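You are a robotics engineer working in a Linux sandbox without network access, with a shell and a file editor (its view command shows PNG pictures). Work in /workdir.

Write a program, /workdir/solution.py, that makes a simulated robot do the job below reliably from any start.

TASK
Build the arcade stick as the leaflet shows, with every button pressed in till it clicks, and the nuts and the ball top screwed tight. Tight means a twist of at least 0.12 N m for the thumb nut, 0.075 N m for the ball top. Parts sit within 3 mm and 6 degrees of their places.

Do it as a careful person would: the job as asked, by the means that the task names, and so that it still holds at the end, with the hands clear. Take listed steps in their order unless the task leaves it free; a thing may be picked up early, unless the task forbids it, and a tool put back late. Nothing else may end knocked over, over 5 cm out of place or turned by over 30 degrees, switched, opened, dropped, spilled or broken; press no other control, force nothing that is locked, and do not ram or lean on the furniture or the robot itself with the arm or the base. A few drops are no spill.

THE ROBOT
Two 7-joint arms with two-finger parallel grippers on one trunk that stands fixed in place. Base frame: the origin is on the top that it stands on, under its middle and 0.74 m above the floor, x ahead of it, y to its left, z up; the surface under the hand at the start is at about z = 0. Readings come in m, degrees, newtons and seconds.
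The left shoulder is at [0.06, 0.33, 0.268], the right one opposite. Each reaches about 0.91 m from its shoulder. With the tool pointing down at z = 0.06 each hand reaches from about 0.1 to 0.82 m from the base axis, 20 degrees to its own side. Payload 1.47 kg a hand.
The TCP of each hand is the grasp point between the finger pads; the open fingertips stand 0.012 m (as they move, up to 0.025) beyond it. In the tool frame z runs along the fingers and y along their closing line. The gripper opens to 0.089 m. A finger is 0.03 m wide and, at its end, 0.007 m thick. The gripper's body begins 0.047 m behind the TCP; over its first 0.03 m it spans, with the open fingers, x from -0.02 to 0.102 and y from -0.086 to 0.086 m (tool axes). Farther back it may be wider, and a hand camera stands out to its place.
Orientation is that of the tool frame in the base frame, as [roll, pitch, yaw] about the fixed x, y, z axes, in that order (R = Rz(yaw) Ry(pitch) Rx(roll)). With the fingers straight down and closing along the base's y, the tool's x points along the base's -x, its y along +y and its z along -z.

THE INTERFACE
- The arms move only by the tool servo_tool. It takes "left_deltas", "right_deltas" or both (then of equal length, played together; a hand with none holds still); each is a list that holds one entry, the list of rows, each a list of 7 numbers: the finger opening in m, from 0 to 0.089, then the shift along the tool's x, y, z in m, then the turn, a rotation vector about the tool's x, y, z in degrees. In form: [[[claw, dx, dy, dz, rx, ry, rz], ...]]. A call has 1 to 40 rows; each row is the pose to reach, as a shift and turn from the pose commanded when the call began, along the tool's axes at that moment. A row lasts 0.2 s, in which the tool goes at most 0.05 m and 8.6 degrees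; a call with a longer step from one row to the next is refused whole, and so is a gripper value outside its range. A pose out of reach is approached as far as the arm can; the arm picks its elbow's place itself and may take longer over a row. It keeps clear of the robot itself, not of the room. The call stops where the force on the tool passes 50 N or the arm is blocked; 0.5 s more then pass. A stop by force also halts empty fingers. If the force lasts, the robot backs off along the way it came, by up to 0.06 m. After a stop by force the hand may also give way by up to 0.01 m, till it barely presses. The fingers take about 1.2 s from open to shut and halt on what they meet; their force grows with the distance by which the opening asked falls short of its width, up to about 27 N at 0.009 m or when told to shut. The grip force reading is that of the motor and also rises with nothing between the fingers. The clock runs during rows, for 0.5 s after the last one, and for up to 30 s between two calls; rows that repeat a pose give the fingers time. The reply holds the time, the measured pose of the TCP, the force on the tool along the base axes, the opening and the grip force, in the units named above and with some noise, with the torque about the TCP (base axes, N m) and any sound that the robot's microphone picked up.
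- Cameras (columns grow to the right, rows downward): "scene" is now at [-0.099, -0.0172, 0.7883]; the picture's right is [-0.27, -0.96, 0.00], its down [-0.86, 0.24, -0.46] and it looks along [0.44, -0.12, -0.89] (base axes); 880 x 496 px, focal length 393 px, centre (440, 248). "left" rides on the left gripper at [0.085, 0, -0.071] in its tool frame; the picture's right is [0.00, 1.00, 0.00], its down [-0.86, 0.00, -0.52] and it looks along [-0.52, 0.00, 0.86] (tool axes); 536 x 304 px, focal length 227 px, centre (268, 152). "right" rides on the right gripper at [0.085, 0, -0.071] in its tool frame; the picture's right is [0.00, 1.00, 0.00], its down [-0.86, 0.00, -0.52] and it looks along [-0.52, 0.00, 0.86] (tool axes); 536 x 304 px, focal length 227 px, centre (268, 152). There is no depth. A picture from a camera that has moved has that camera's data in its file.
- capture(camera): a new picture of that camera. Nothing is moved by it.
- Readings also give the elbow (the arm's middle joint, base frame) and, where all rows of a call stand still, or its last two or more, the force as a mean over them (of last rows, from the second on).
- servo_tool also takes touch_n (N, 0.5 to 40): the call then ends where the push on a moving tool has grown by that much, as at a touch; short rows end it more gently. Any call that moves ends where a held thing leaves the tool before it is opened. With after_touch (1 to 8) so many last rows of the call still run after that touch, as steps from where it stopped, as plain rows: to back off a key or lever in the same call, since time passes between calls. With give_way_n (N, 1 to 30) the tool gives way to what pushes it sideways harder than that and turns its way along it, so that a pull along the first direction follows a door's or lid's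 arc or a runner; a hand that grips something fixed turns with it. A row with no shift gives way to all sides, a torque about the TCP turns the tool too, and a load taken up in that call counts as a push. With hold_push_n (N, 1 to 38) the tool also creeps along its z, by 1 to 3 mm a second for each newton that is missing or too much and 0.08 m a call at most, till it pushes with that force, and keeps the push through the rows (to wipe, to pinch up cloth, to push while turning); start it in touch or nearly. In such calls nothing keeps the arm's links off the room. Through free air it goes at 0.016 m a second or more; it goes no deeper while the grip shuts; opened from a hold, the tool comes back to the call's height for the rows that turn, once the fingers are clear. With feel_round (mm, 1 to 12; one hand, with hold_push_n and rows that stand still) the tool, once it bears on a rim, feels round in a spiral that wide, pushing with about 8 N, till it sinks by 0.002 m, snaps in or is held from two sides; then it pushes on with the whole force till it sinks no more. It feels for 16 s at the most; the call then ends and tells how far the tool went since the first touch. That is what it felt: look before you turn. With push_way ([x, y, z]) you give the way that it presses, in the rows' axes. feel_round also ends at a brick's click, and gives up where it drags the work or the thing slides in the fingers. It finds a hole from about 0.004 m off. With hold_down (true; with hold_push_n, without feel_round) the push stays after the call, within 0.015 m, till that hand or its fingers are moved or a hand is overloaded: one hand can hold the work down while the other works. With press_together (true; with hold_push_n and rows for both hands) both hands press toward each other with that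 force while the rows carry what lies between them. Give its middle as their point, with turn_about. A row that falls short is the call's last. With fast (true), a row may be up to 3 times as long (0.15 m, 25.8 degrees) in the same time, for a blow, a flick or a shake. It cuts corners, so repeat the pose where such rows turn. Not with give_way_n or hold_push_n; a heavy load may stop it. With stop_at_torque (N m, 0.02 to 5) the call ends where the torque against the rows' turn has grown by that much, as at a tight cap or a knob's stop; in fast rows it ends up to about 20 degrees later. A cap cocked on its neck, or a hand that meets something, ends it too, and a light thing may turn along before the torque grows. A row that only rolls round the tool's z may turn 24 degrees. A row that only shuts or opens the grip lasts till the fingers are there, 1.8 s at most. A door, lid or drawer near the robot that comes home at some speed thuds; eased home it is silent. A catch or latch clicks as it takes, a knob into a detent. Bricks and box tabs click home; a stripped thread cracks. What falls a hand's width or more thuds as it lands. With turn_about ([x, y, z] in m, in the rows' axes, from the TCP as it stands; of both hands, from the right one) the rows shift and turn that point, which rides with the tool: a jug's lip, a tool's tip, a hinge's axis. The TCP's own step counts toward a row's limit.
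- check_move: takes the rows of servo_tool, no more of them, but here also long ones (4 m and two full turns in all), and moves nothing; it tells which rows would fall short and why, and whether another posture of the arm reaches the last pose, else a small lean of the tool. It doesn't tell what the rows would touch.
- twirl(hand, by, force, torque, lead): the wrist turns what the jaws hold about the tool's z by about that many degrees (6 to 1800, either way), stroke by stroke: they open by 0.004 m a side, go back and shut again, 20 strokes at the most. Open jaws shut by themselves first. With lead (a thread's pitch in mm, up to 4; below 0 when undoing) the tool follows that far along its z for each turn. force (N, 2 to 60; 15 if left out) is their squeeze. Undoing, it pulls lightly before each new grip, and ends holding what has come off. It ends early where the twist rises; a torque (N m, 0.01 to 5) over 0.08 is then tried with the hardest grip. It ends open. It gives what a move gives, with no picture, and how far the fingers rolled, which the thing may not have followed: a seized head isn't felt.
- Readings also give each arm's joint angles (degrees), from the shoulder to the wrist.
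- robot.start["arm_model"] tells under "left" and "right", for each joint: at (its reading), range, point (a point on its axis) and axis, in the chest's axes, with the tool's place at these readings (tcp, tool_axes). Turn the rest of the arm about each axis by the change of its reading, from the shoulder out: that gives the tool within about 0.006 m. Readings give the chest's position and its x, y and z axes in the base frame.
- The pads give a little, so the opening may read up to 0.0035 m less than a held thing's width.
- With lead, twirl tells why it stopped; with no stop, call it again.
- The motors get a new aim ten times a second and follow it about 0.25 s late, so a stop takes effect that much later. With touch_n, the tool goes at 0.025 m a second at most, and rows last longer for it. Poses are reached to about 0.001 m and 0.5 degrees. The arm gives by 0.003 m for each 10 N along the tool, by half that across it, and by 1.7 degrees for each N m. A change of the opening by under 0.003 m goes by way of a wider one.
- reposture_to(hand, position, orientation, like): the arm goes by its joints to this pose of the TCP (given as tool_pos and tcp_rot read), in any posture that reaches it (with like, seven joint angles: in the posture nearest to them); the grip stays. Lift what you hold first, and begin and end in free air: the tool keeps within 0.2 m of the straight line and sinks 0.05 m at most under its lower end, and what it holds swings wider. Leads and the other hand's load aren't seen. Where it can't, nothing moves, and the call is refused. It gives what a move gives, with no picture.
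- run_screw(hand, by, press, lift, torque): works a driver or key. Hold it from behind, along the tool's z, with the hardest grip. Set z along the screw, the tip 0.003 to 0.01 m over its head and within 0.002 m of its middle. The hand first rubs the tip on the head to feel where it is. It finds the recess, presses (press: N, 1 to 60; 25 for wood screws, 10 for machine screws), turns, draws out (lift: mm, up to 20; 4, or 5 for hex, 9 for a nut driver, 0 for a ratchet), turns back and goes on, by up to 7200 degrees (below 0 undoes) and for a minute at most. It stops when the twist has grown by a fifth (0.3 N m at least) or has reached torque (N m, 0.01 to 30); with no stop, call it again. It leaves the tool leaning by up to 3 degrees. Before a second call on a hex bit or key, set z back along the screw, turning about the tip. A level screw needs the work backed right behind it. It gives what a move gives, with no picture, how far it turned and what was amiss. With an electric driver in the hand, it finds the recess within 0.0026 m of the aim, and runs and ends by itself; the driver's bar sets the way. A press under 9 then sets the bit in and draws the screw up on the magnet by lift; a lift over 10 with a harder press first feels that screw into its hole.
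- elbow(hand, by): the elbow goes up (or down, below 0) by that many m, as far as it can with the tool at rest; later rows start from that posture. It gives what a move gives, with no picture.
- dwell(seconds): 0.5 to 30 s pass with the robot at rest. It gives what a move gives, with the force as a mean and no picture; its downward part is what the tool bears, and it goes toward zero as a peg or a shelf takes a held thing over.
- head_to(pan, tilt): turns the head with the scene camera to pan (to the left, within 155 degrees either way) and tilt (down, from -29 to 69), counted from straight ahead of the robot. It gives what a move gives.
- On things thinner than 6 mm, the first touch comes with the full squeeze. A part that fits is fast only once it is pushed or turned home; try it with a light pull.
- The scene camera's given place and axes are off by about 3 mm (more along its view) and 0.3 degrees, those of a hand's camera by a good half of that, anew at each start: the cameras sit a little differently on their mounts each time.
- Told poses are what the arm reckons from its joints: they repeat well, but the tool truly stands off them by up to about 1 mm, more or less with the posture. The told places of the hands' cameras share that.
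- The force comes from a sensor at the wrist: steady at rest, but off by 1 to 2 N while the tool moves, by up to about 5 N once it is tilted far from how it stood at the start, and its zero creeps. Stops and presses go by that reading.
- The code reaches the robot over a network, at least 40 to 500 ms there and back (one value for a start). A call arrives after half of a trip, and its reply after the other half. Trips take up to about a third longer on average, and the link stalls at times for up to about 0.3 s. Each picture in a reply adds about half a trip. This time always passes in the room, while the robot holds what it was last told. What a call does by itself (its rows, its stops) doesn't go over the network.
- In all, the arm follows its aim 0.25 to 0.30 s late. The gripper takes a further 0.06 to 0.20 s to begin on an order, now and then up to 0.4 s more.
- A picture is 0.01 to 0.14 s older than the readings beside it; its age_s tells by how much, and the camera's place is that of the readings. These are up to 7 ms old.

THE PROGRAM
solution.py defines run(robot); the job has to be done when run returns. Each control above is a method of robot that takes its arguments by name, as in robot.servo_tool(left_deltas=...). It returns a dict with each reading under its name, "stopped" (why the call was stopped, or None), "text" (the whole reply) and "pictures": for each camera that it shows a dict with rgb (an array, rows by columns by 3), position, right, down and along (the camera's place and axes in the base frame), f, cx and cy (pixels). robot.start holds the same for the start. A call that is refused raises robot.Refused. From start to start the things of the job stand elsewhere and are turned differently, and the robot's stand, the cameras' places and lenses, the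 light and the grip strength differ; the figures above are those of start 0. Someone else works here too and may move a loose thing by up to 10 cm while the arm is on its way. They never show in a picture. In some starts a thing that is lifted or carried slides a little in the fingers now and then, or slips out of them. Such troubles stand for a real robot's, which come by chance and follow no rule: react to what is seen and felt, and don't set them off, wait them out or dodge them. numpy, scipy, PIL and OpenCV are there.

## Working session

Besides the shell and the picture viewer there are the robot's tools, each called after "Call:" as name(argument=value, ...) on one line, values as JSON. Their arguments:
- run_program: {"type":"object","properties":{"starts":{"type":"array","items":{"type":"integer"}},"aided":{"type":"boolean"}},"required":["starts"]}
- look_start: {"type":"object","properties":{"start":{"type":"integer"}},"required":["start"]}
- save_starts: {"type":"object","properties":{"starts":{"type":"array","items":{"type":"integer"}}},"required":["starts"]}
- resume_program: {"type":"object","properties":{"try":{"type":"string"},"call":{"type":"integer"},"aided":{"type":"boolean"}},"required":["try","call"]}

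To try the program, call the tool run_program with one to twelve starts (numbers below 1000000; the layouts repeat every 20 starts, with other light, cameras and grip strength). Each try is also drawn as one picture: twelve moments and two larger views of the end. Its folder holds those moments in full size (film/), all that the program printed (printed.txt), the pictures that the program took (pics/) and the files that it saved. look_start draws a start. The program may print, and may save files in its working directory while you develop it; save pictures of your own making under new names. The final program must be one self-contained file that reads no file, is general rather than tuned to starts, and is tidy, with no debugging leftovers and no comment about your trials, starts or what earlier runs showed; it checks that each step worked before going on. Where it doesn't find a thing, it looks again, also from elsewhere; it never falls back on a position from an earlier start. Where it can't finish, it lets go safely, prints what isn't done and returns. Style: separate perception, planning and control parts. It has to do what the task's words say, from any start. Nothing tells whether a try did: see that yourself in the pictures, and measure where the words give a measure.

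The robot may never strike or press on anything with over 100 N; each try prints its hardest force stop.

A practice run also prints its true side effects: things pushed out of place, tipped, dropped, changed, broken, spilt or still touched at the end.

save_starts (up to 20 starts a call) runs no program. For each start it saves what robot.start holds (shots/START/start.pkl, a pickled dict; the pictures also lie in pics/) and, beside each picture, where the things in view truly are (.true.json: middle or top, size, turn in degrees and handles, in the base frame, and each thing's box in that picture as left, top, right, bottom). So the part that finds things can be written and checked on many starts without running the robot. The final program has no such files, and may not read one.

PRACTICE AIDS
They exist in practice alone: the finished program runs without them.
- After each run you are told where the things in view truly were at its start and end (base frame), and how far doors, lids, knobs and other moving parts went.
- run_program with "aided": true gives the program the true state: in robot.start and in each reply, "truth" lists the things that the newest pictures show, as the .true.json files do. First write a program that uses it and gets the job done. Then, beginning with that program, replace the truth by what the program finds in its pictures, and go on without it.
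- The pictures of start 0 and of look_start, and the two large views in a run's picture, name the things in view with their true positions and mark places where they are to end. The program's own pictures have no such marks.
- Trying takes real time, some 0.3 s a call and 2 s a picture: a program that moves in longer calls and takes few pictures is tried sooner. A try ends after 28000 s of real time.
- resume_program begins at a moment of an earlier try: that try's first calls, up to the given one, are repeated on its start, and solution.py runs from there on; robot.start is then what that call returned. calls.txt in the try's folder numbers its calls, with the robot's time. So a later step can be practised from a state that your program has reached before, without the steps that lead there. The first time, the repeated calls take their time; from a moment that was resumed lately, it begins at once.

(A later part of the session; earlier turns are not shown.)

```bash
cd /workdir; cat src/skills.py; sed -n 110,226p src/job.py
```

```text
from control import *
# ============================================================================
# Control: the skills of the working hand
# ============================================================================

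@dataclass
class Load:
    """The part in the hand, its pose in the tool frame, and the tool's pose when it was taken."""
    kind: Kind
    in_hand: Pose
    taken: Pose


@dataclass
class Thread:
    """A screwed part's pitch (m), its squeeze (m) while it is run down, and the twist (N m) to tighten it to."""
    lead: float
    squeeze: float
    twist: float


THREADS = {NUT: Thread(0.0008, 0.0045, 0.18), BALL: Thread(0.001, 0.004, 0.13)}


class Worker:
    """The right hand with its camera: goes places, looks, takes parts and puts them in.

    `lost_at` is the place round which a part has to be sought, after it fell or was not where it had been.
    """

    CARRY_HEIGHT = 0.13
    PICK_RISE = 0.095
    STROKES = (280.0, 160.0)
    DABS = [radius * MM * rot_z(angle)[:, 0] for radius, step in ((0, 360), (1.0, 60), (1.9, 40)) for angle in range(0, 360, step)]

    def __init__(self, link, scene, arm, idle_arm):
        self.link = link
        self.scene = scene
        self.arm = arm
        self.idle_arm = idle_arm
        self.planner = Planner(arm.kin, scene, np.vstack([HEAD_POLE, idle_arm.spheres()]))
        self.correction = np.zeros(7)
        self.load = None
        self.lost_at = None

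    # ---- looking ----

    def picture(self):
        self.link.call('dwell', seconds=0.5)
        shot = self.link.call('capture', camera=self.arm.side)['pictures'][self.arm.side]
        links = self.arm.spheres()[:len(self.arm.kin.link_of)]
        fingers = [self.arm.pose(piece) for piece in finger_pieces(self.arm.width)]
        log('  picture', self.link.calls, self.link.reply['time'], self.arm.pose.p / MM, self.arm.q.round())  # DEV
        dump(self, shot)  # DEV
        return Picture(shot, self.correction, np.vstack([self.planner.rest_of_robot, links]), fingers)

    def picture_from(self, target, distance):
        aside = (-38, 38) if self.load and self.load.kind is PANEL else (0,)
        self.visit(views(np.asarray(target, float), distance, aside), self.arm.width, 0.0)
        return self.picture()

    def look(self, options, opening):
        """A picture from one of these tool poses, with the fingers at `opening`; None if the arm can't get to any."""
        if self.arm.opening > opening:
            self.arm.grip(opening)
        plan = self.plan(options, opening, 0.0)
        if plan is None:
            return None
        self.travel(*plan)
        if self.arm.opening < opening:
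            self.arm.grip(opening)
        return self.picture()

    def pictures_round(self, target, distance):
        """Up to three close pictures of a place, each from another side."""
        options, pictures = views(target, distance, (0, -32, 32), best_pitch=0), []
        options = [(tool, cost + 10 * self.scene.behind_case(target, tool(CAMERA_IN_TOOL.p))) for tool, cost in options]
        while options and len(pictures) < 3 and (picture := self.look(options, FULL_OPEN)):
            pictures.append(picture)
            options = [(tool, cost) for tool, cost in options if norm(tool(CAMERA_IN_TOOL.p) - picture.eye) > 0.6 * distance]
        return pictures

    def calibrate(self, panel):
        """Finds how the camera truly sits on the hand, from pictures of the panel taken while the tool rolls."""
        spots = [panel((x, y, 0.13)) for x in (-0.03, 0.03) for y in (-0.03, 0.03)]
        self.visit([(Pose(p, tool_down(heading)), 0.0) for p in spots for heading in range(0, 360, 30)], FULL_OPEN, 0.0, spin=110)
        pictures = []
        for turn in (-110, 110, 110):
            self.arm.play(self.arm.roll(turn), FULL_OPEN)
            pictures.append(self.picture())
        self.arm.play(self.arm.roll(-110))
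        fit = find_panel(pictures, least=0.15)
        if fit is not None:
            fit = refine(pictures, PANEL.shape, fit.pose, SLIDE_AND_TURN + CAMERA, (8, 5, 3, 2, 1.5, 1.5), count=400)
            log('calibration', pictures[0].correction, fit.pose.p / MM, fit.pose.yaw, fit.quality, fit.seen)  # DEV
        if fit is None or fit.quality < 0.55:
            raise Trouble('the panel was not seen well enough to set the camera by')
        self.correction = pictures[0].correction
        self.scene.add_panel(fit)

    # ---- going places ----

    def plan(self, options, width, rise, spin=0.0, without=None, slanted=False, pull=None):
        """The best site among `options` that there is a route to, and that route; or None."""
        load = self.load and load_spheres(self.load.kind, self.load.in_hand)
        sites = self.planner.sites(options, self.arm.q, width, self.scene.solids(without), rise, load, spin, slanted, pull)
        plans = []
        for site in itertools.islice(sites, 8):
            if any(other.cost <= site.cost for other, _ in plans):
                break
            route = self.planner.route(self.arm.q, site.q, max(width, self.arm.width), self.scene.solids(), load)
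            if route is not None:
                site.cost += (norm(np.diff([self.arm.q, *route], axis=0)).sum() - norm(site.q - self.arm.q)) / 50
                plans.append((site, route))
        return min(plans, key=lambda plan: plan[0].cost, default=None)

    def travel(self, site, route):
        for q in route:
            self.go_by_joints(q, site.hover if q is route[-1] else None)
        return site

    def go_by_joints(self, q, pose=None, halvings=3):
        """One leg of a route. A leg that is refused is cut in two; from one that is blocked, the arm backs out."""
        start = self.arm.q
        try:
            stopped = self.arm.reposture(q, pose)
        except self.link.robot.Refused:
            log('   refused', self.arm.q.round(), q.round())  # DEV
            if not halvings:
                self.planner.shunned.append(q)
                raise
            self.go_by_joints((start + q) / 2, None, halvings - 1)
            return self.go_by_joints(q, pose, halvings - 1)
        if np.abs(self.arm.q - q).max() > 12 or stopped: log('   posture off', self.arm.q.round(1), q.round())  # DEV
        self.check(None)
        if stopped:
            self.planner.shunned.append(q)
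            self.arm.reposture(self.arm.q + (start - self.arm.q) * min(1.0, 15 / np.abs(start - self.arm.q).max(initial=1)))
            self.check(stopped)
        if norm(np.subtract(*self.arm.kin.spheres([self.arm.q, q], PALM_SPHERES)[0])).max() > 0.08:
            self.planner.shunned.append(q)
            raise Trouble('the arm took another posture than planned')

    def visit(self, options, width, rise, spin=0.0):
        """Goes to hover over one of the tool poses in `options`."""
        plan = self.plan(options, width, rise, spin)
        if plan is None:
            raise Trouble('there is no free way to the place')
        return self.travel(*plan)

    def check(self, stopped):
        """Makes sure that a move through free air ended well and that the load is still there."""
        if self.load and self.arm.width < self.arm.opening + 0.003:
            kind = self.load.kind
            self.lose(kind, (self.arm.pose @ self.load.in_hand).p)
            self.arm.grip(self.arm.opening + 0.018)
            raise Trouble(f'the {kind.name} slipped out of the fingers')
        if stopped:
            self.planner.shunned += [self.arm.q] * ('left the tool' not in stopped)
            raise Trouble(f'the arm was stopped: {stopped}')

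    def lose(self, kind, place):
        """Notes that a part lies somewhere round `place`, in any stance."""
        self.load, self.lost_at = None, place * (1, 1, 0)
        self.scene.upset.add(kind)

    def rise_to(self, height, way_up=UP):
        """Lifts the tool till the TCP is at `height`, or as far as the arm can."""
        if height > self.arm.aim.p[2]:
            stopped = self.arm.shift((height - self.arm.aim.p[2]) * way_up, step=0.025)
            self.check(None if stopped == OUT_OF_REACH else stopped)

    def sink(self, goal, free, touch, way_up=UP, step=0.004):
        """Goes over `goal`, then down: briskly till `free` above it, and on by feel. Returns the height that is left."""
        height = self.arm.aim.p[2] - goal.p[2]
        free = min(free, height)
        self.check(self.arm.move(goal.shifted(height * way_up), goal.shifted(free * way_up), step=0.02))
        aim = self.arm.aim_for(goal)
        stopped = self.arm.move(aim.shifted(max(free - 0.002, 0) * way_up), aim, step=step, touch_n=touch)
        left = self.arm.pose.p[2] - goal.p[2]
        self.check(stopped if stopped == OUT_OF_REACH and left > 0.0035 else None)
        return left

    # ---- taking and setting down ----

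    def approach(self, part, ways):
        """Hovers over the part, ready to take it in the best of these ways; returns the site and that manner, or None."""
        plans = []
        for manner in ways:
            if all(cost > manner.least_cost + 2 for cost, *_ in plans):
                plan = self.plan(manner.options, manner.width + manner.play, self.PICK_RISE, 0.0, part, not manner.direct, manner.pull)
                plans += [(plan[0].cost + manner.cost, plan, manner)] if plan else []
        if not plans:
            log(' no grasp', part.kind.name, part.pose.p / MM)  # DEV
            return None
        _, plan, manner = min(plans, key=lambda entry: entry[0])
        opening = manner.width + manner.play
        if self.arm.opening > opening:
            self.arm.grip(opening)
        site = self.travel(*plan)
        if self.arm.opening < opening:
            self.arm.grip(opening)
        log(' approach', part.kind.name, part.pose.p / MM, 'leaning' * (not manner.direct), round(180 - site.work.tilt), round(site.cost, 1), manner.width, manner.play, manner.leeway, manner.pull)  # DEV
        return site, manner

    def take(self, part, site, manner):
        """Looks at the part from the site and lifts or drags it; returns whether it is in the hand."""
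        kind, expected, opening = part.kind, part.pose, self.arm.opening
        part = self.scene.confirm(self.picture(), part)
        if part is None:
            log('   not there')  # DEV
            self.lost_at = expected.p * (1, 1, 0) if self.scene.lacking(kind) else None
            return False
        turn = float(wrap(Pose(R=part.pose.R @ expected.R.T).yaw, kind.symmetry or 360)) if part.turn_shows else 0.0
        motion = upright(part.pose.p, turn) @ Pose(-expected.p)
        goal = motion @ site.work
        log('   seen', part.pose.p / MM, round(turn, 1), round(part.merit, 2), truth(self, kind, part.pose))  # DEV
        if abs(turn) > 12 or not self.planner.can_sink(self.arm.q, goal.p - site.hover.p, site.way_up, opening, self.scene.solids(part)):
            log('   replan')  # DEV
            self.planner.bumped += [goal] * (abs(turn) < 2 and norm(goal.p - site.work.p) < 0.001)
            return False
        if self.sink(goal, max(part.solids()[0].top - lowest_finger(goal, manner.width), 0) + 0.014, 5, site.way_up) > 0.003:
            log('   sink short', (self.arm.pose.p - goal.p) / MM)  # DEV
            self.planner.bumped.append(goal)
        elif manner.pull is not None:
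            self.drag(manner.pull)
        else:
            self.arm.grip(manner.width - manner.leeway - 0.012)
            log('   grip', self.arm.width, (self.arm.pose.p - goal.p) / MM)  # DEV
            if abs(self.arm.width - manner.width + manner.leeway / 2) < manner.leeway / 2 + (0.003 if part.standing else 0.005):
                self.load = Load(kind, self.arm.pose.inverse() @ motion @ expected, self.arm.pose)
            else:
                self.arm.grip(opening)
        self.scene.take(part)
        if self.load is None:
            self.lose(kind, part.pose.p + self.arm.pose.p - goal.p)
        self.rise_to(site.hover.p[2], site.way_up)
        return self.load is not None

    def drag(self, pull):
        """Bears lightly on what lies under the fingertips and draws it along."""
        start = self.arm.aim
        rows = [start] * 5 + self.arm.line(start, start.shifted(pull), 0.0025)
        self.arm.play(rows, hold_push_n=6, push_way=(-UP @ start.R).tolist())
        log('   dragged', (self.arm.pose.p - start.p) / MM, self.arm.force, self.arm.q.round())  # DEV

    def release(self, play):
        self.load = None
        self.arm.grip(self.arm.width + play)

    def set_down(self):
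        """Lays the panel back on its stand, and any other part on a free spot of the table, as upright as it can."""
        load, play = self.load, HANDLING[self.load.kind].play
        if load.kind is PANEL and PANEL in self.scene.homes:
            site = self.visit([(self.scene.homes[PANEL] @ load.in_hand.inverse(), 0.0)], self.arm.width + play, self.PICK_RISE)
        else:
            site = self.hover_over_free_spot(play)
        self.sink(site.work.raised(-0.002), 0.014, 3)
        pose = self.arm.pose @ load.in_hand
        log('   set down', pose.p / MM, round(pose.tilt), round(180 - site.work.tilt), 'fall', round(corners(load.kind, pose)[:, 2].min() / MM, 1))  # DEV
        self.release(play)
        if load.kind in self.scene.upset:
            self.lose(load.kind, pose.p)
        else:
            self.scene.loose.append(Part(load.kind, upright(pose.p * (1, 1, 0), pose.yaw), 2.0, 0.002, fallen=load.kind in STAND_HEIGHT))
        self.rise_to(site.hover.p[2], site.way_up)

    def hover_over_free_spot(self, play):
        kind, in_hand = self.load.kind, self.load.in_hand
        for _ in range(3):
            plans = (self.plan(options, self.arm.width + play, self.PICK_RISE)
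                     for tool, _ in footings(kind, self.load.taken, in_hand) for options in self.handy_places(tool))
            plan = next(filter(None, plans), None)
            if plan is None:
                break
            site = self.travel(*plan)
            self.scene.update(self.past_load(self.picture()), kind)
            if room_at(self.scene, (site.work @ in_hand).p) > kind.reach + 0.01:
                return site
        raise Trouble('there is no free spot on the table')

    def handy_places(self, footing):
        """Yields batches of tool poses that leave the part on free spots, turned so that it is easy to take again."""
        kind, in_hand, options = self.load.kind, self.load.in_hand, []
        turns = np.arange(0, 360, 30)
        spots = itertools.islice(free_spots(self.scene, kind, self.arm.pose.p), 16)
        for count, (spot, cost) in enumerate(spots, 1):
            tools = [upright(spot, turn) @ footing for turn in turns]
            parts = [Part(kind, tool @ in_hand, 2.0, 0.001) for tool in tools]
            efforts = np.array([self.effort(part) for part in parts] if parts[0].turn_shows else [self.effort(parts[0])] * len(turns))
            efforts = (np.roll(efforts, 1) + 2 * efforts + np.roll(efforts, -1)) / 4
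< truncated lines 292-298 >
... to a limit."""
        manner = min(manners(part, 20), key=lambda manner: manner.least_cost)
        best = [(tool, cost + manner.cost - manner.least_cost) for tool, cost in manner.options if cost + manner.cost < manner.least_cost + 4]
        sites = self.planner.sites(best, None, manner.width + manner.play, self.scene.solids(), self.PICK_RISE, slanted=not manner.direct)
        return min([12.0] + [site.cost for site in itertools.islice(sites, 1)])

    def past_load(self, picture):
        """The picture with the held part masked out."""
        return picture.without(self.load.kind.shape.placed(self.arm.pose @ self.load.in_hand).pieces) if self.load else picture

    # ---- putting in ----

    def sight_load(self, picture):
        """Measures how the part lies in the fingers; one that hangs askew is set down."""
        kind, tool = self.load.kind, self.arm.pose
        fit = sight_held(picture, kind, tool @ self.load.in_hand)
        log('   held', ((tool.inverse() @ fit.pose).p - self.load.in_hand.p) / MM, fit.pose.p / MM, round(fit.pose.yaw, 1), 'lean', round(fit.pose.tilt, 1), round(fit.quality, 2), round(fit.seen, 2), truth(self, kind, fit.pose))  # DEV
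        if fit.quality > 0.3:
            self.load.in_hand = tool.inverse() @ fit.pose
        if fit.quality <= 0.3 or fit.pose.tilt > 5:
            self.put_aside(f'the {kind.name} hangs askew in the fingers')

    def put_aside(self, reason):
        """Sets the held part down, to be looked at and taken anew."""
        self.scene.upset.add(self.load.kind)
        self.set_down()
        raise Trouble(reason)

    def sight_case(self, picture):
        """Brings the case's pose up to date; returns False if it had to be sought anew from above."""
        if self.scene.track_case(self.past_load(picture)):
            return True
        for x, y in ((0, 0), (0.05, 0.07), (0.05, -0.07)):
            if self.scene.refind_case(self.past_load(self.picture_from(self.scene.case.p + (x, y, 0), 0.36))):
                return False
        raise Trouble('the case is not to be seen')

    def hover_over(self, kind, seat):
        """Goes over a seat, with its part or without. Returns the site and the stroke that the tool is free to roll there."""
        handling, entry = HANDLING[kind], self.scene.case @ entry_to(kind, seat)
        tools = placings(kind, entry, self.load.in_hand) if self.load else [tool for tool, _ in grasps(kind, entry)]
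        options, width = with_view_of(self.scene, tools), handling.width + (0.009 if kind in THREADS else 0.002)
        plans = [(self.plan(options, width, self.CARRY_HEIGHT - handling.enters, stroke / 2), stroke)
                 for stroke in (self.STROKES if kind in THREADS else (0.0,))]
        plans = [(plan[0].cost - stroke / 40, plan, stroke) for plan, stroke in plans if plan]
        if not plans:
            raise Trouble(f'there is no free way to the seat of the {kind.name}')
        _, plan, stroke = min(plans, key=lambda entry: entry[0])
        log(' hover', kind.name, round(plan[0].cost, 1), stroke)  # DEV
        return self.travel(*plan), stroke

    def insert(self, seat):
        """Lowers the held part into its seat, as far as it goes in the fingers. Returns the site and the stroke."""
        kind, site = self.load.kind, None
        entry = entry_to(kind, seat)
        for _ in range(3):
            if site is None:
                if kind is PANEL and not self.peek_past_panel(entry):
                    continue
                site, stroke = self.hover_over(kind, seat)
            picture = self.picture()
            self.sight_load(picture)
            if kind is not PANEL and not self.sight_case(picture):
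                site = None
                continue
            if kind is WASHER:
                self.scene.track_shaft(self.past_load(picture))
            held, target = self.arm.pose @ self.load.in_hand, self.scene.case @ entry.shifted(self.scene.shaft_shift)
            turn = float(wrap(target.yaw - held.yaw, kind.symmetry)) if kind.symmetry else 0.0
            goal = upright(target.p, turn) @ Pose(-held.p) @ Pose(self.arm.pose.p, self.arm.aim.R)
            if self.lower_in(goal):
                return site, stroke
            self.rise_to(site.hover.p[2])
        return self.put_aside(f'the {kind.name} does not go in')

    def peek_past_panel(self, entry):
        """The held panel hides the case from above, so the case is sighted from beside it, unless the panel fills the view."""
        if self.load.in_hand.inverse()(CAMERA_IN_TOOL.p)[2] < 0.07:
            return True
        shifts = [(0, 0.11, 0), (0, -0.11, 0), (0.12, 0, 0)]
        options = [(self.scene.case @ entry.shifted(shift) @ self.load.in_hand.inverse(), 0.0) for shift in shifts]
        self.visit([(tool.raised(self.CARRY_HEIGHT - entry.p[2]), cost) for tool, cost in options], self.arm.width, 0.0)
        return self.sight_case(self.picture())

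    def lower_in(self, goal):
        """Sinks the part to `goal`; where it catches on a rim, pushes a little harder and then feels round for the way in."""
        def left():
            self.check(None)
            return self.arm.pose.p[2] - goal.p[2]

        handling, beyond, near_enough, on_a_rim = HANDLING[self.load.kind], 0.001, 0.0028, 0.0045
        free = handling.meets - handling.enters + beyond + 0.007
        if self.load.kind is not WASHER:
            self.sink(goal.raised(-beyond), free, 3)
        elif not self.dab_in(goal, free):
            return False
        for feel in (False, True):
            if left() > near_enough or not feel: log('   left', round(left() / MM, 1), (self.arm.pose.p - goal.p)[:2] / MM, truth(self, self.load.kind, self.arm.pose @ self.load.in_hand))  # DEV
            if feel and left() > on_a_rim:
                self.arm.play([self.arm.aim] * 2, hold_push_n=8, feel_round=3, push_way=(-UP @ self.arm.aim.R).tolist())
            if left() > near_enough:
                self.arm.shift(-(left() + beyond) * UP, step=0.002, touch_n=7)
        return left() < near_enough

    def dab_in(self, goal, free):
        """Tries spots round `goal` with light touches till the washer, too thin to be rubbed round, goes over the sleeve."""
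        rim = HANDLING[SLEEVE].seat + SLEEVE.height - HANDLING[WASHER].enters
        self.sink(goal.raised(rim + 0.004), free - rim - 0.004, 2.5)
        for shift in self.DABS:
            left = self.sink(goal.shifted(shift), free, 2.5, step=0.002)
            log('   dab', shift / MM, round(left / MM, 1), (self.arm.pose.p - goal.p)[:2] / MM, truth(self, WASHER, self.arm.pose @ self.load.in_hand))  # DEV
            if left < rim - 0.008:
                return True
            self.rise_to(goal.p[2] + max(left, rim) + 0.004)
        return False

    def press(self, button, clicks):
        """Presses the button that rests in its hole with the shut fingers; `clicks` were heard before it was put there."""
        over = Pose(button.raised(TEAL.height + fingertip(SHUT)).p, self.arm.aim.R)
        self.check(self.arm.move(over.raised(0.022), step=0.02))
        self.arm.grip(SHUT)
        for force in (7, 14, 25):
            left = self.sink(over.raised(-0.012), 0.019, force) - 0.012
            log('   press', force, self.link.clicks - clicks, round(left / MM, 1))  # DEV
            self.check(self.arm.move(over.raised(0.007), step=0.01))
            if self.link.clicks > clicks:
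                break
        if abs(left) > 0.0025:
            raise Trouble('the button did not go home')

    def screw(self, kind, pose, stroke):
        """Runs the part that stands on its thread at `pose` down stroke by stroke, and tightens it."""
        handling, thread = HANDLING[kind], THREADS[kind]
        loose, middle = handling.width + 0.009, Pose(pinch(kind, pose, 0, 0).p, self.arm.aim.R)
        way = pose.p[2] - handling.seat
        self.load = None
        self.arm.grip(loose)
        if self.sink(middle, 0.02, 5) > 0.003:
            raise Trouble(f'the fingers do not get round the {kind.name}')

        def roll_back_to(angle):
            now = (middle.inverse() @ self.arm.aim).yaw
            self.check(self.arm.play(self.arm.roll(angle - now, start=middle @ Pose(R=rot_z(now))), loose))

        for _ in range(int(1.7 * (handling.enters - handling.seat) / thread.lead * 360 / stroke) + 3):
            roll_back_to(-stroke / 2)
            stopped = self.arm.play(self.arm.roll(stroke, thread.lead * (way > 0)), handling.width - thread.squeeze, stop_at_torque=0.07)
            if abs(self.arm.width - handling.width) > 0.003:
                raise Trouble(f'the {kind.name} is not between the fingers')
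            advance = thread.lead * (way > 0) * ((middle.inverse() @ self.arm.aim).yaw + stroke / 2) / 360
            middle, way = middle.raised(-advance), way - advance
            if stopped:
                log('   strokes', _ + 1, round(way / MM, 1), truth(self, kind, self.arm.pose))  # DEV
                roll_back_to(-stroke / 4)
                reply = self.arm.call('twirl', by=60, force=15, torque=thread.twist, lead=thread.lead / MM)
                self.arm.grip(loose)
                if 'rose to the torque' in reply['text']:
                    return
        raise Trouble(f'the {kind.name} does not get tight')
    def sweep(self, shift=0.0):
        """Yields pictures that cover the table from the wall to the far side of the kit."""
        rows = self.scene.room.wall_y + np.array([0.61, 0.375, 0.14]) + shift
        return self.look_at([(0.4 - shift, y) for y in rows] + [(0.14 + shift, y) for y in rows[::-1]], SHUT)

    def examine(self, picture, kind, near=None):
        """Looks closely at what may be a stray part of this kind in the picture; returns whether one was found."""
        fresh = (place for place in self.scene.strays(picture, kind, near) if not self.scene.is_decoy(kind, place))
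        for place in itertools.islice(fresh, 2):
            if self.scene.identify(self.worker.pictures_round(place, 0.19 + kind.reach), kind, place):
                log('   ', truth(self.worker, kind, self.scene.loose[-1].pose))  # DEV
                return True
        return False

    def seek_lost(self, kind):
        """Looks for the part round the place where it was lost."""
        near, self.worker.lost_at = self.worker.lost_at, None
        log('SEEK', kind.name, near[:2] / MM, self.link.calls)  # DEV
        for picture in self.look_at(near[:2] + [(0, 0), (0.08, -0.08), (-0.08, 0.08)], FULL_OPEN):
            if self.examine(picture, kind, near):
                return

    # ---- mounting ----

    def go_for(self, kind, reluctance):
        """Hovers over a part of this kind; where none is known or in reach, looks the table over from several places."""
        if self.worker.lost_at is not None:
            self.seek_lost(kind)
        sweeps = itertools.chain(self.sweep(0.05), self.sweep())
        out_of_reach = []
        while True:
            parts = [part for part in self.scene.candidates(kind) if part not in out_of_reach]
            sure = [part for part in parts if part.kind is kind and part.merit > 0.8]
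            for part, ways in itertools.chain(((part, manners(part, reluctance)) for part in parts),
                                              ((part, makeshifts(self.scene, part)) for part in sure)):
                if reached := self.worker.approach(part, ways):
                    return (part, *reached)
            out_of_reach += parts
            picture = next(sweeps, None)
            if picture is None:
                self.scene.doubt()
                raise Trouble(f'no {kind.name} is to be seen within reach')
            self.scene.update(picture)
            if self.scene.lacking(kind):
                self.examine(picture, kind)

    def fetch(self, kind):
        """Ends with a part of this kind held the way it is put in."""
        reluctance = 3
        for _ in range(8):
            part, site, manner = self.go_for(kind, reluctance)
            if part.kind is not kind:
                self.scene.update(self.worker.picture())
            elif self.worker.take(part, site, manner):
                if manner.direct:
                    return
                self.worker.set_down()
                reluctance = 20
        raise Trouble(f'the {kind.name} could not be taken')

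    def mount(self, kind, seat):
        """Puts a part into its seat, unless an earlier attempt left it there, makes it fast and checks it."""
        worker, clicks, pose = self.worker, self.link.clicks, None
        if self.tried is seat and worker.load is None:
            site, stroke, pose = self.revisit(kind, seat)
        if pose is None:
            if worker.load is None:
                self.fetch(kind)
            self.tried = seat
            site, stroke = worker.insert(seat)
            pose = self.arm.pose @ worker.load.in_hand
            if kind not in THREADS:
                worker.release(0.005 if kind is BOARD else 0.007)
        if kind in THREADS:
            worker.screw(kind, pose, stroke)
        elif kind in BUTTONS:
            worker.press(pose.raised(seat.p[2] - pose.p[2]), clicks)
        worker.rise_to(site.work.p[2] + 0.04)
        picture = worker.picture()
        if kind is not PANEL:
            self.scene.track_case(picture.without(self.scene.showing(kind, seat)))
        felt_home = kind in THREADS or kind in BUTTONS
        if self.scene.locate(picture, kind, seat) is None:  # DEV
            log('   DOUBT', truth(worker, kind, self.scene.case @ seat))  # DEV
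        if not felt_home and self.scene.locate(picture, kind, seat) is None:
            raise Trouble(f'the {kind.name} is not in its seat')
        self.scene.mounted.append((kind, seat))
        worker.lost_at = None
        worker.rise_to(site.hover.p[2])

    def revisit(self, kind, seat):
        """Looks whether the last attempt left the part in its seat. Returns the site, the stroke, and its pose or None."""
        worker = self.worker
        for _ in range(2):
            site, stroke = worker.hover_over(kind, seat)
            picture = worker.picture()
            if kind is PANEL or worker.sight_case(picture.without(self.scene.showing(kind, seat))):
                break
        pose = self.scene.locate(picture, kind, seat) or self.scene.locate(picture, kind, entry_to(kind, seat))
        if pose is None:
            self.tried = None
            if worker.lost_at is None and self.scene.lacking(kind):
                worker.lose(kind, (self.scene.case @ seat).p)
        return site, stroke, pose

    def withdraw(self):
        """Leaves the hand empty and high above the work."""
        try:
            if self.worker.load is not None:
                self.worker.set_down()
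            self.worker.rise_to(0.2)
        except (Trouble, self.link.robot.Refused) as trouble:
            print(f'The hand could not withdraw: {trouble}.')


def run(robot):
    Job(robot).run()
```

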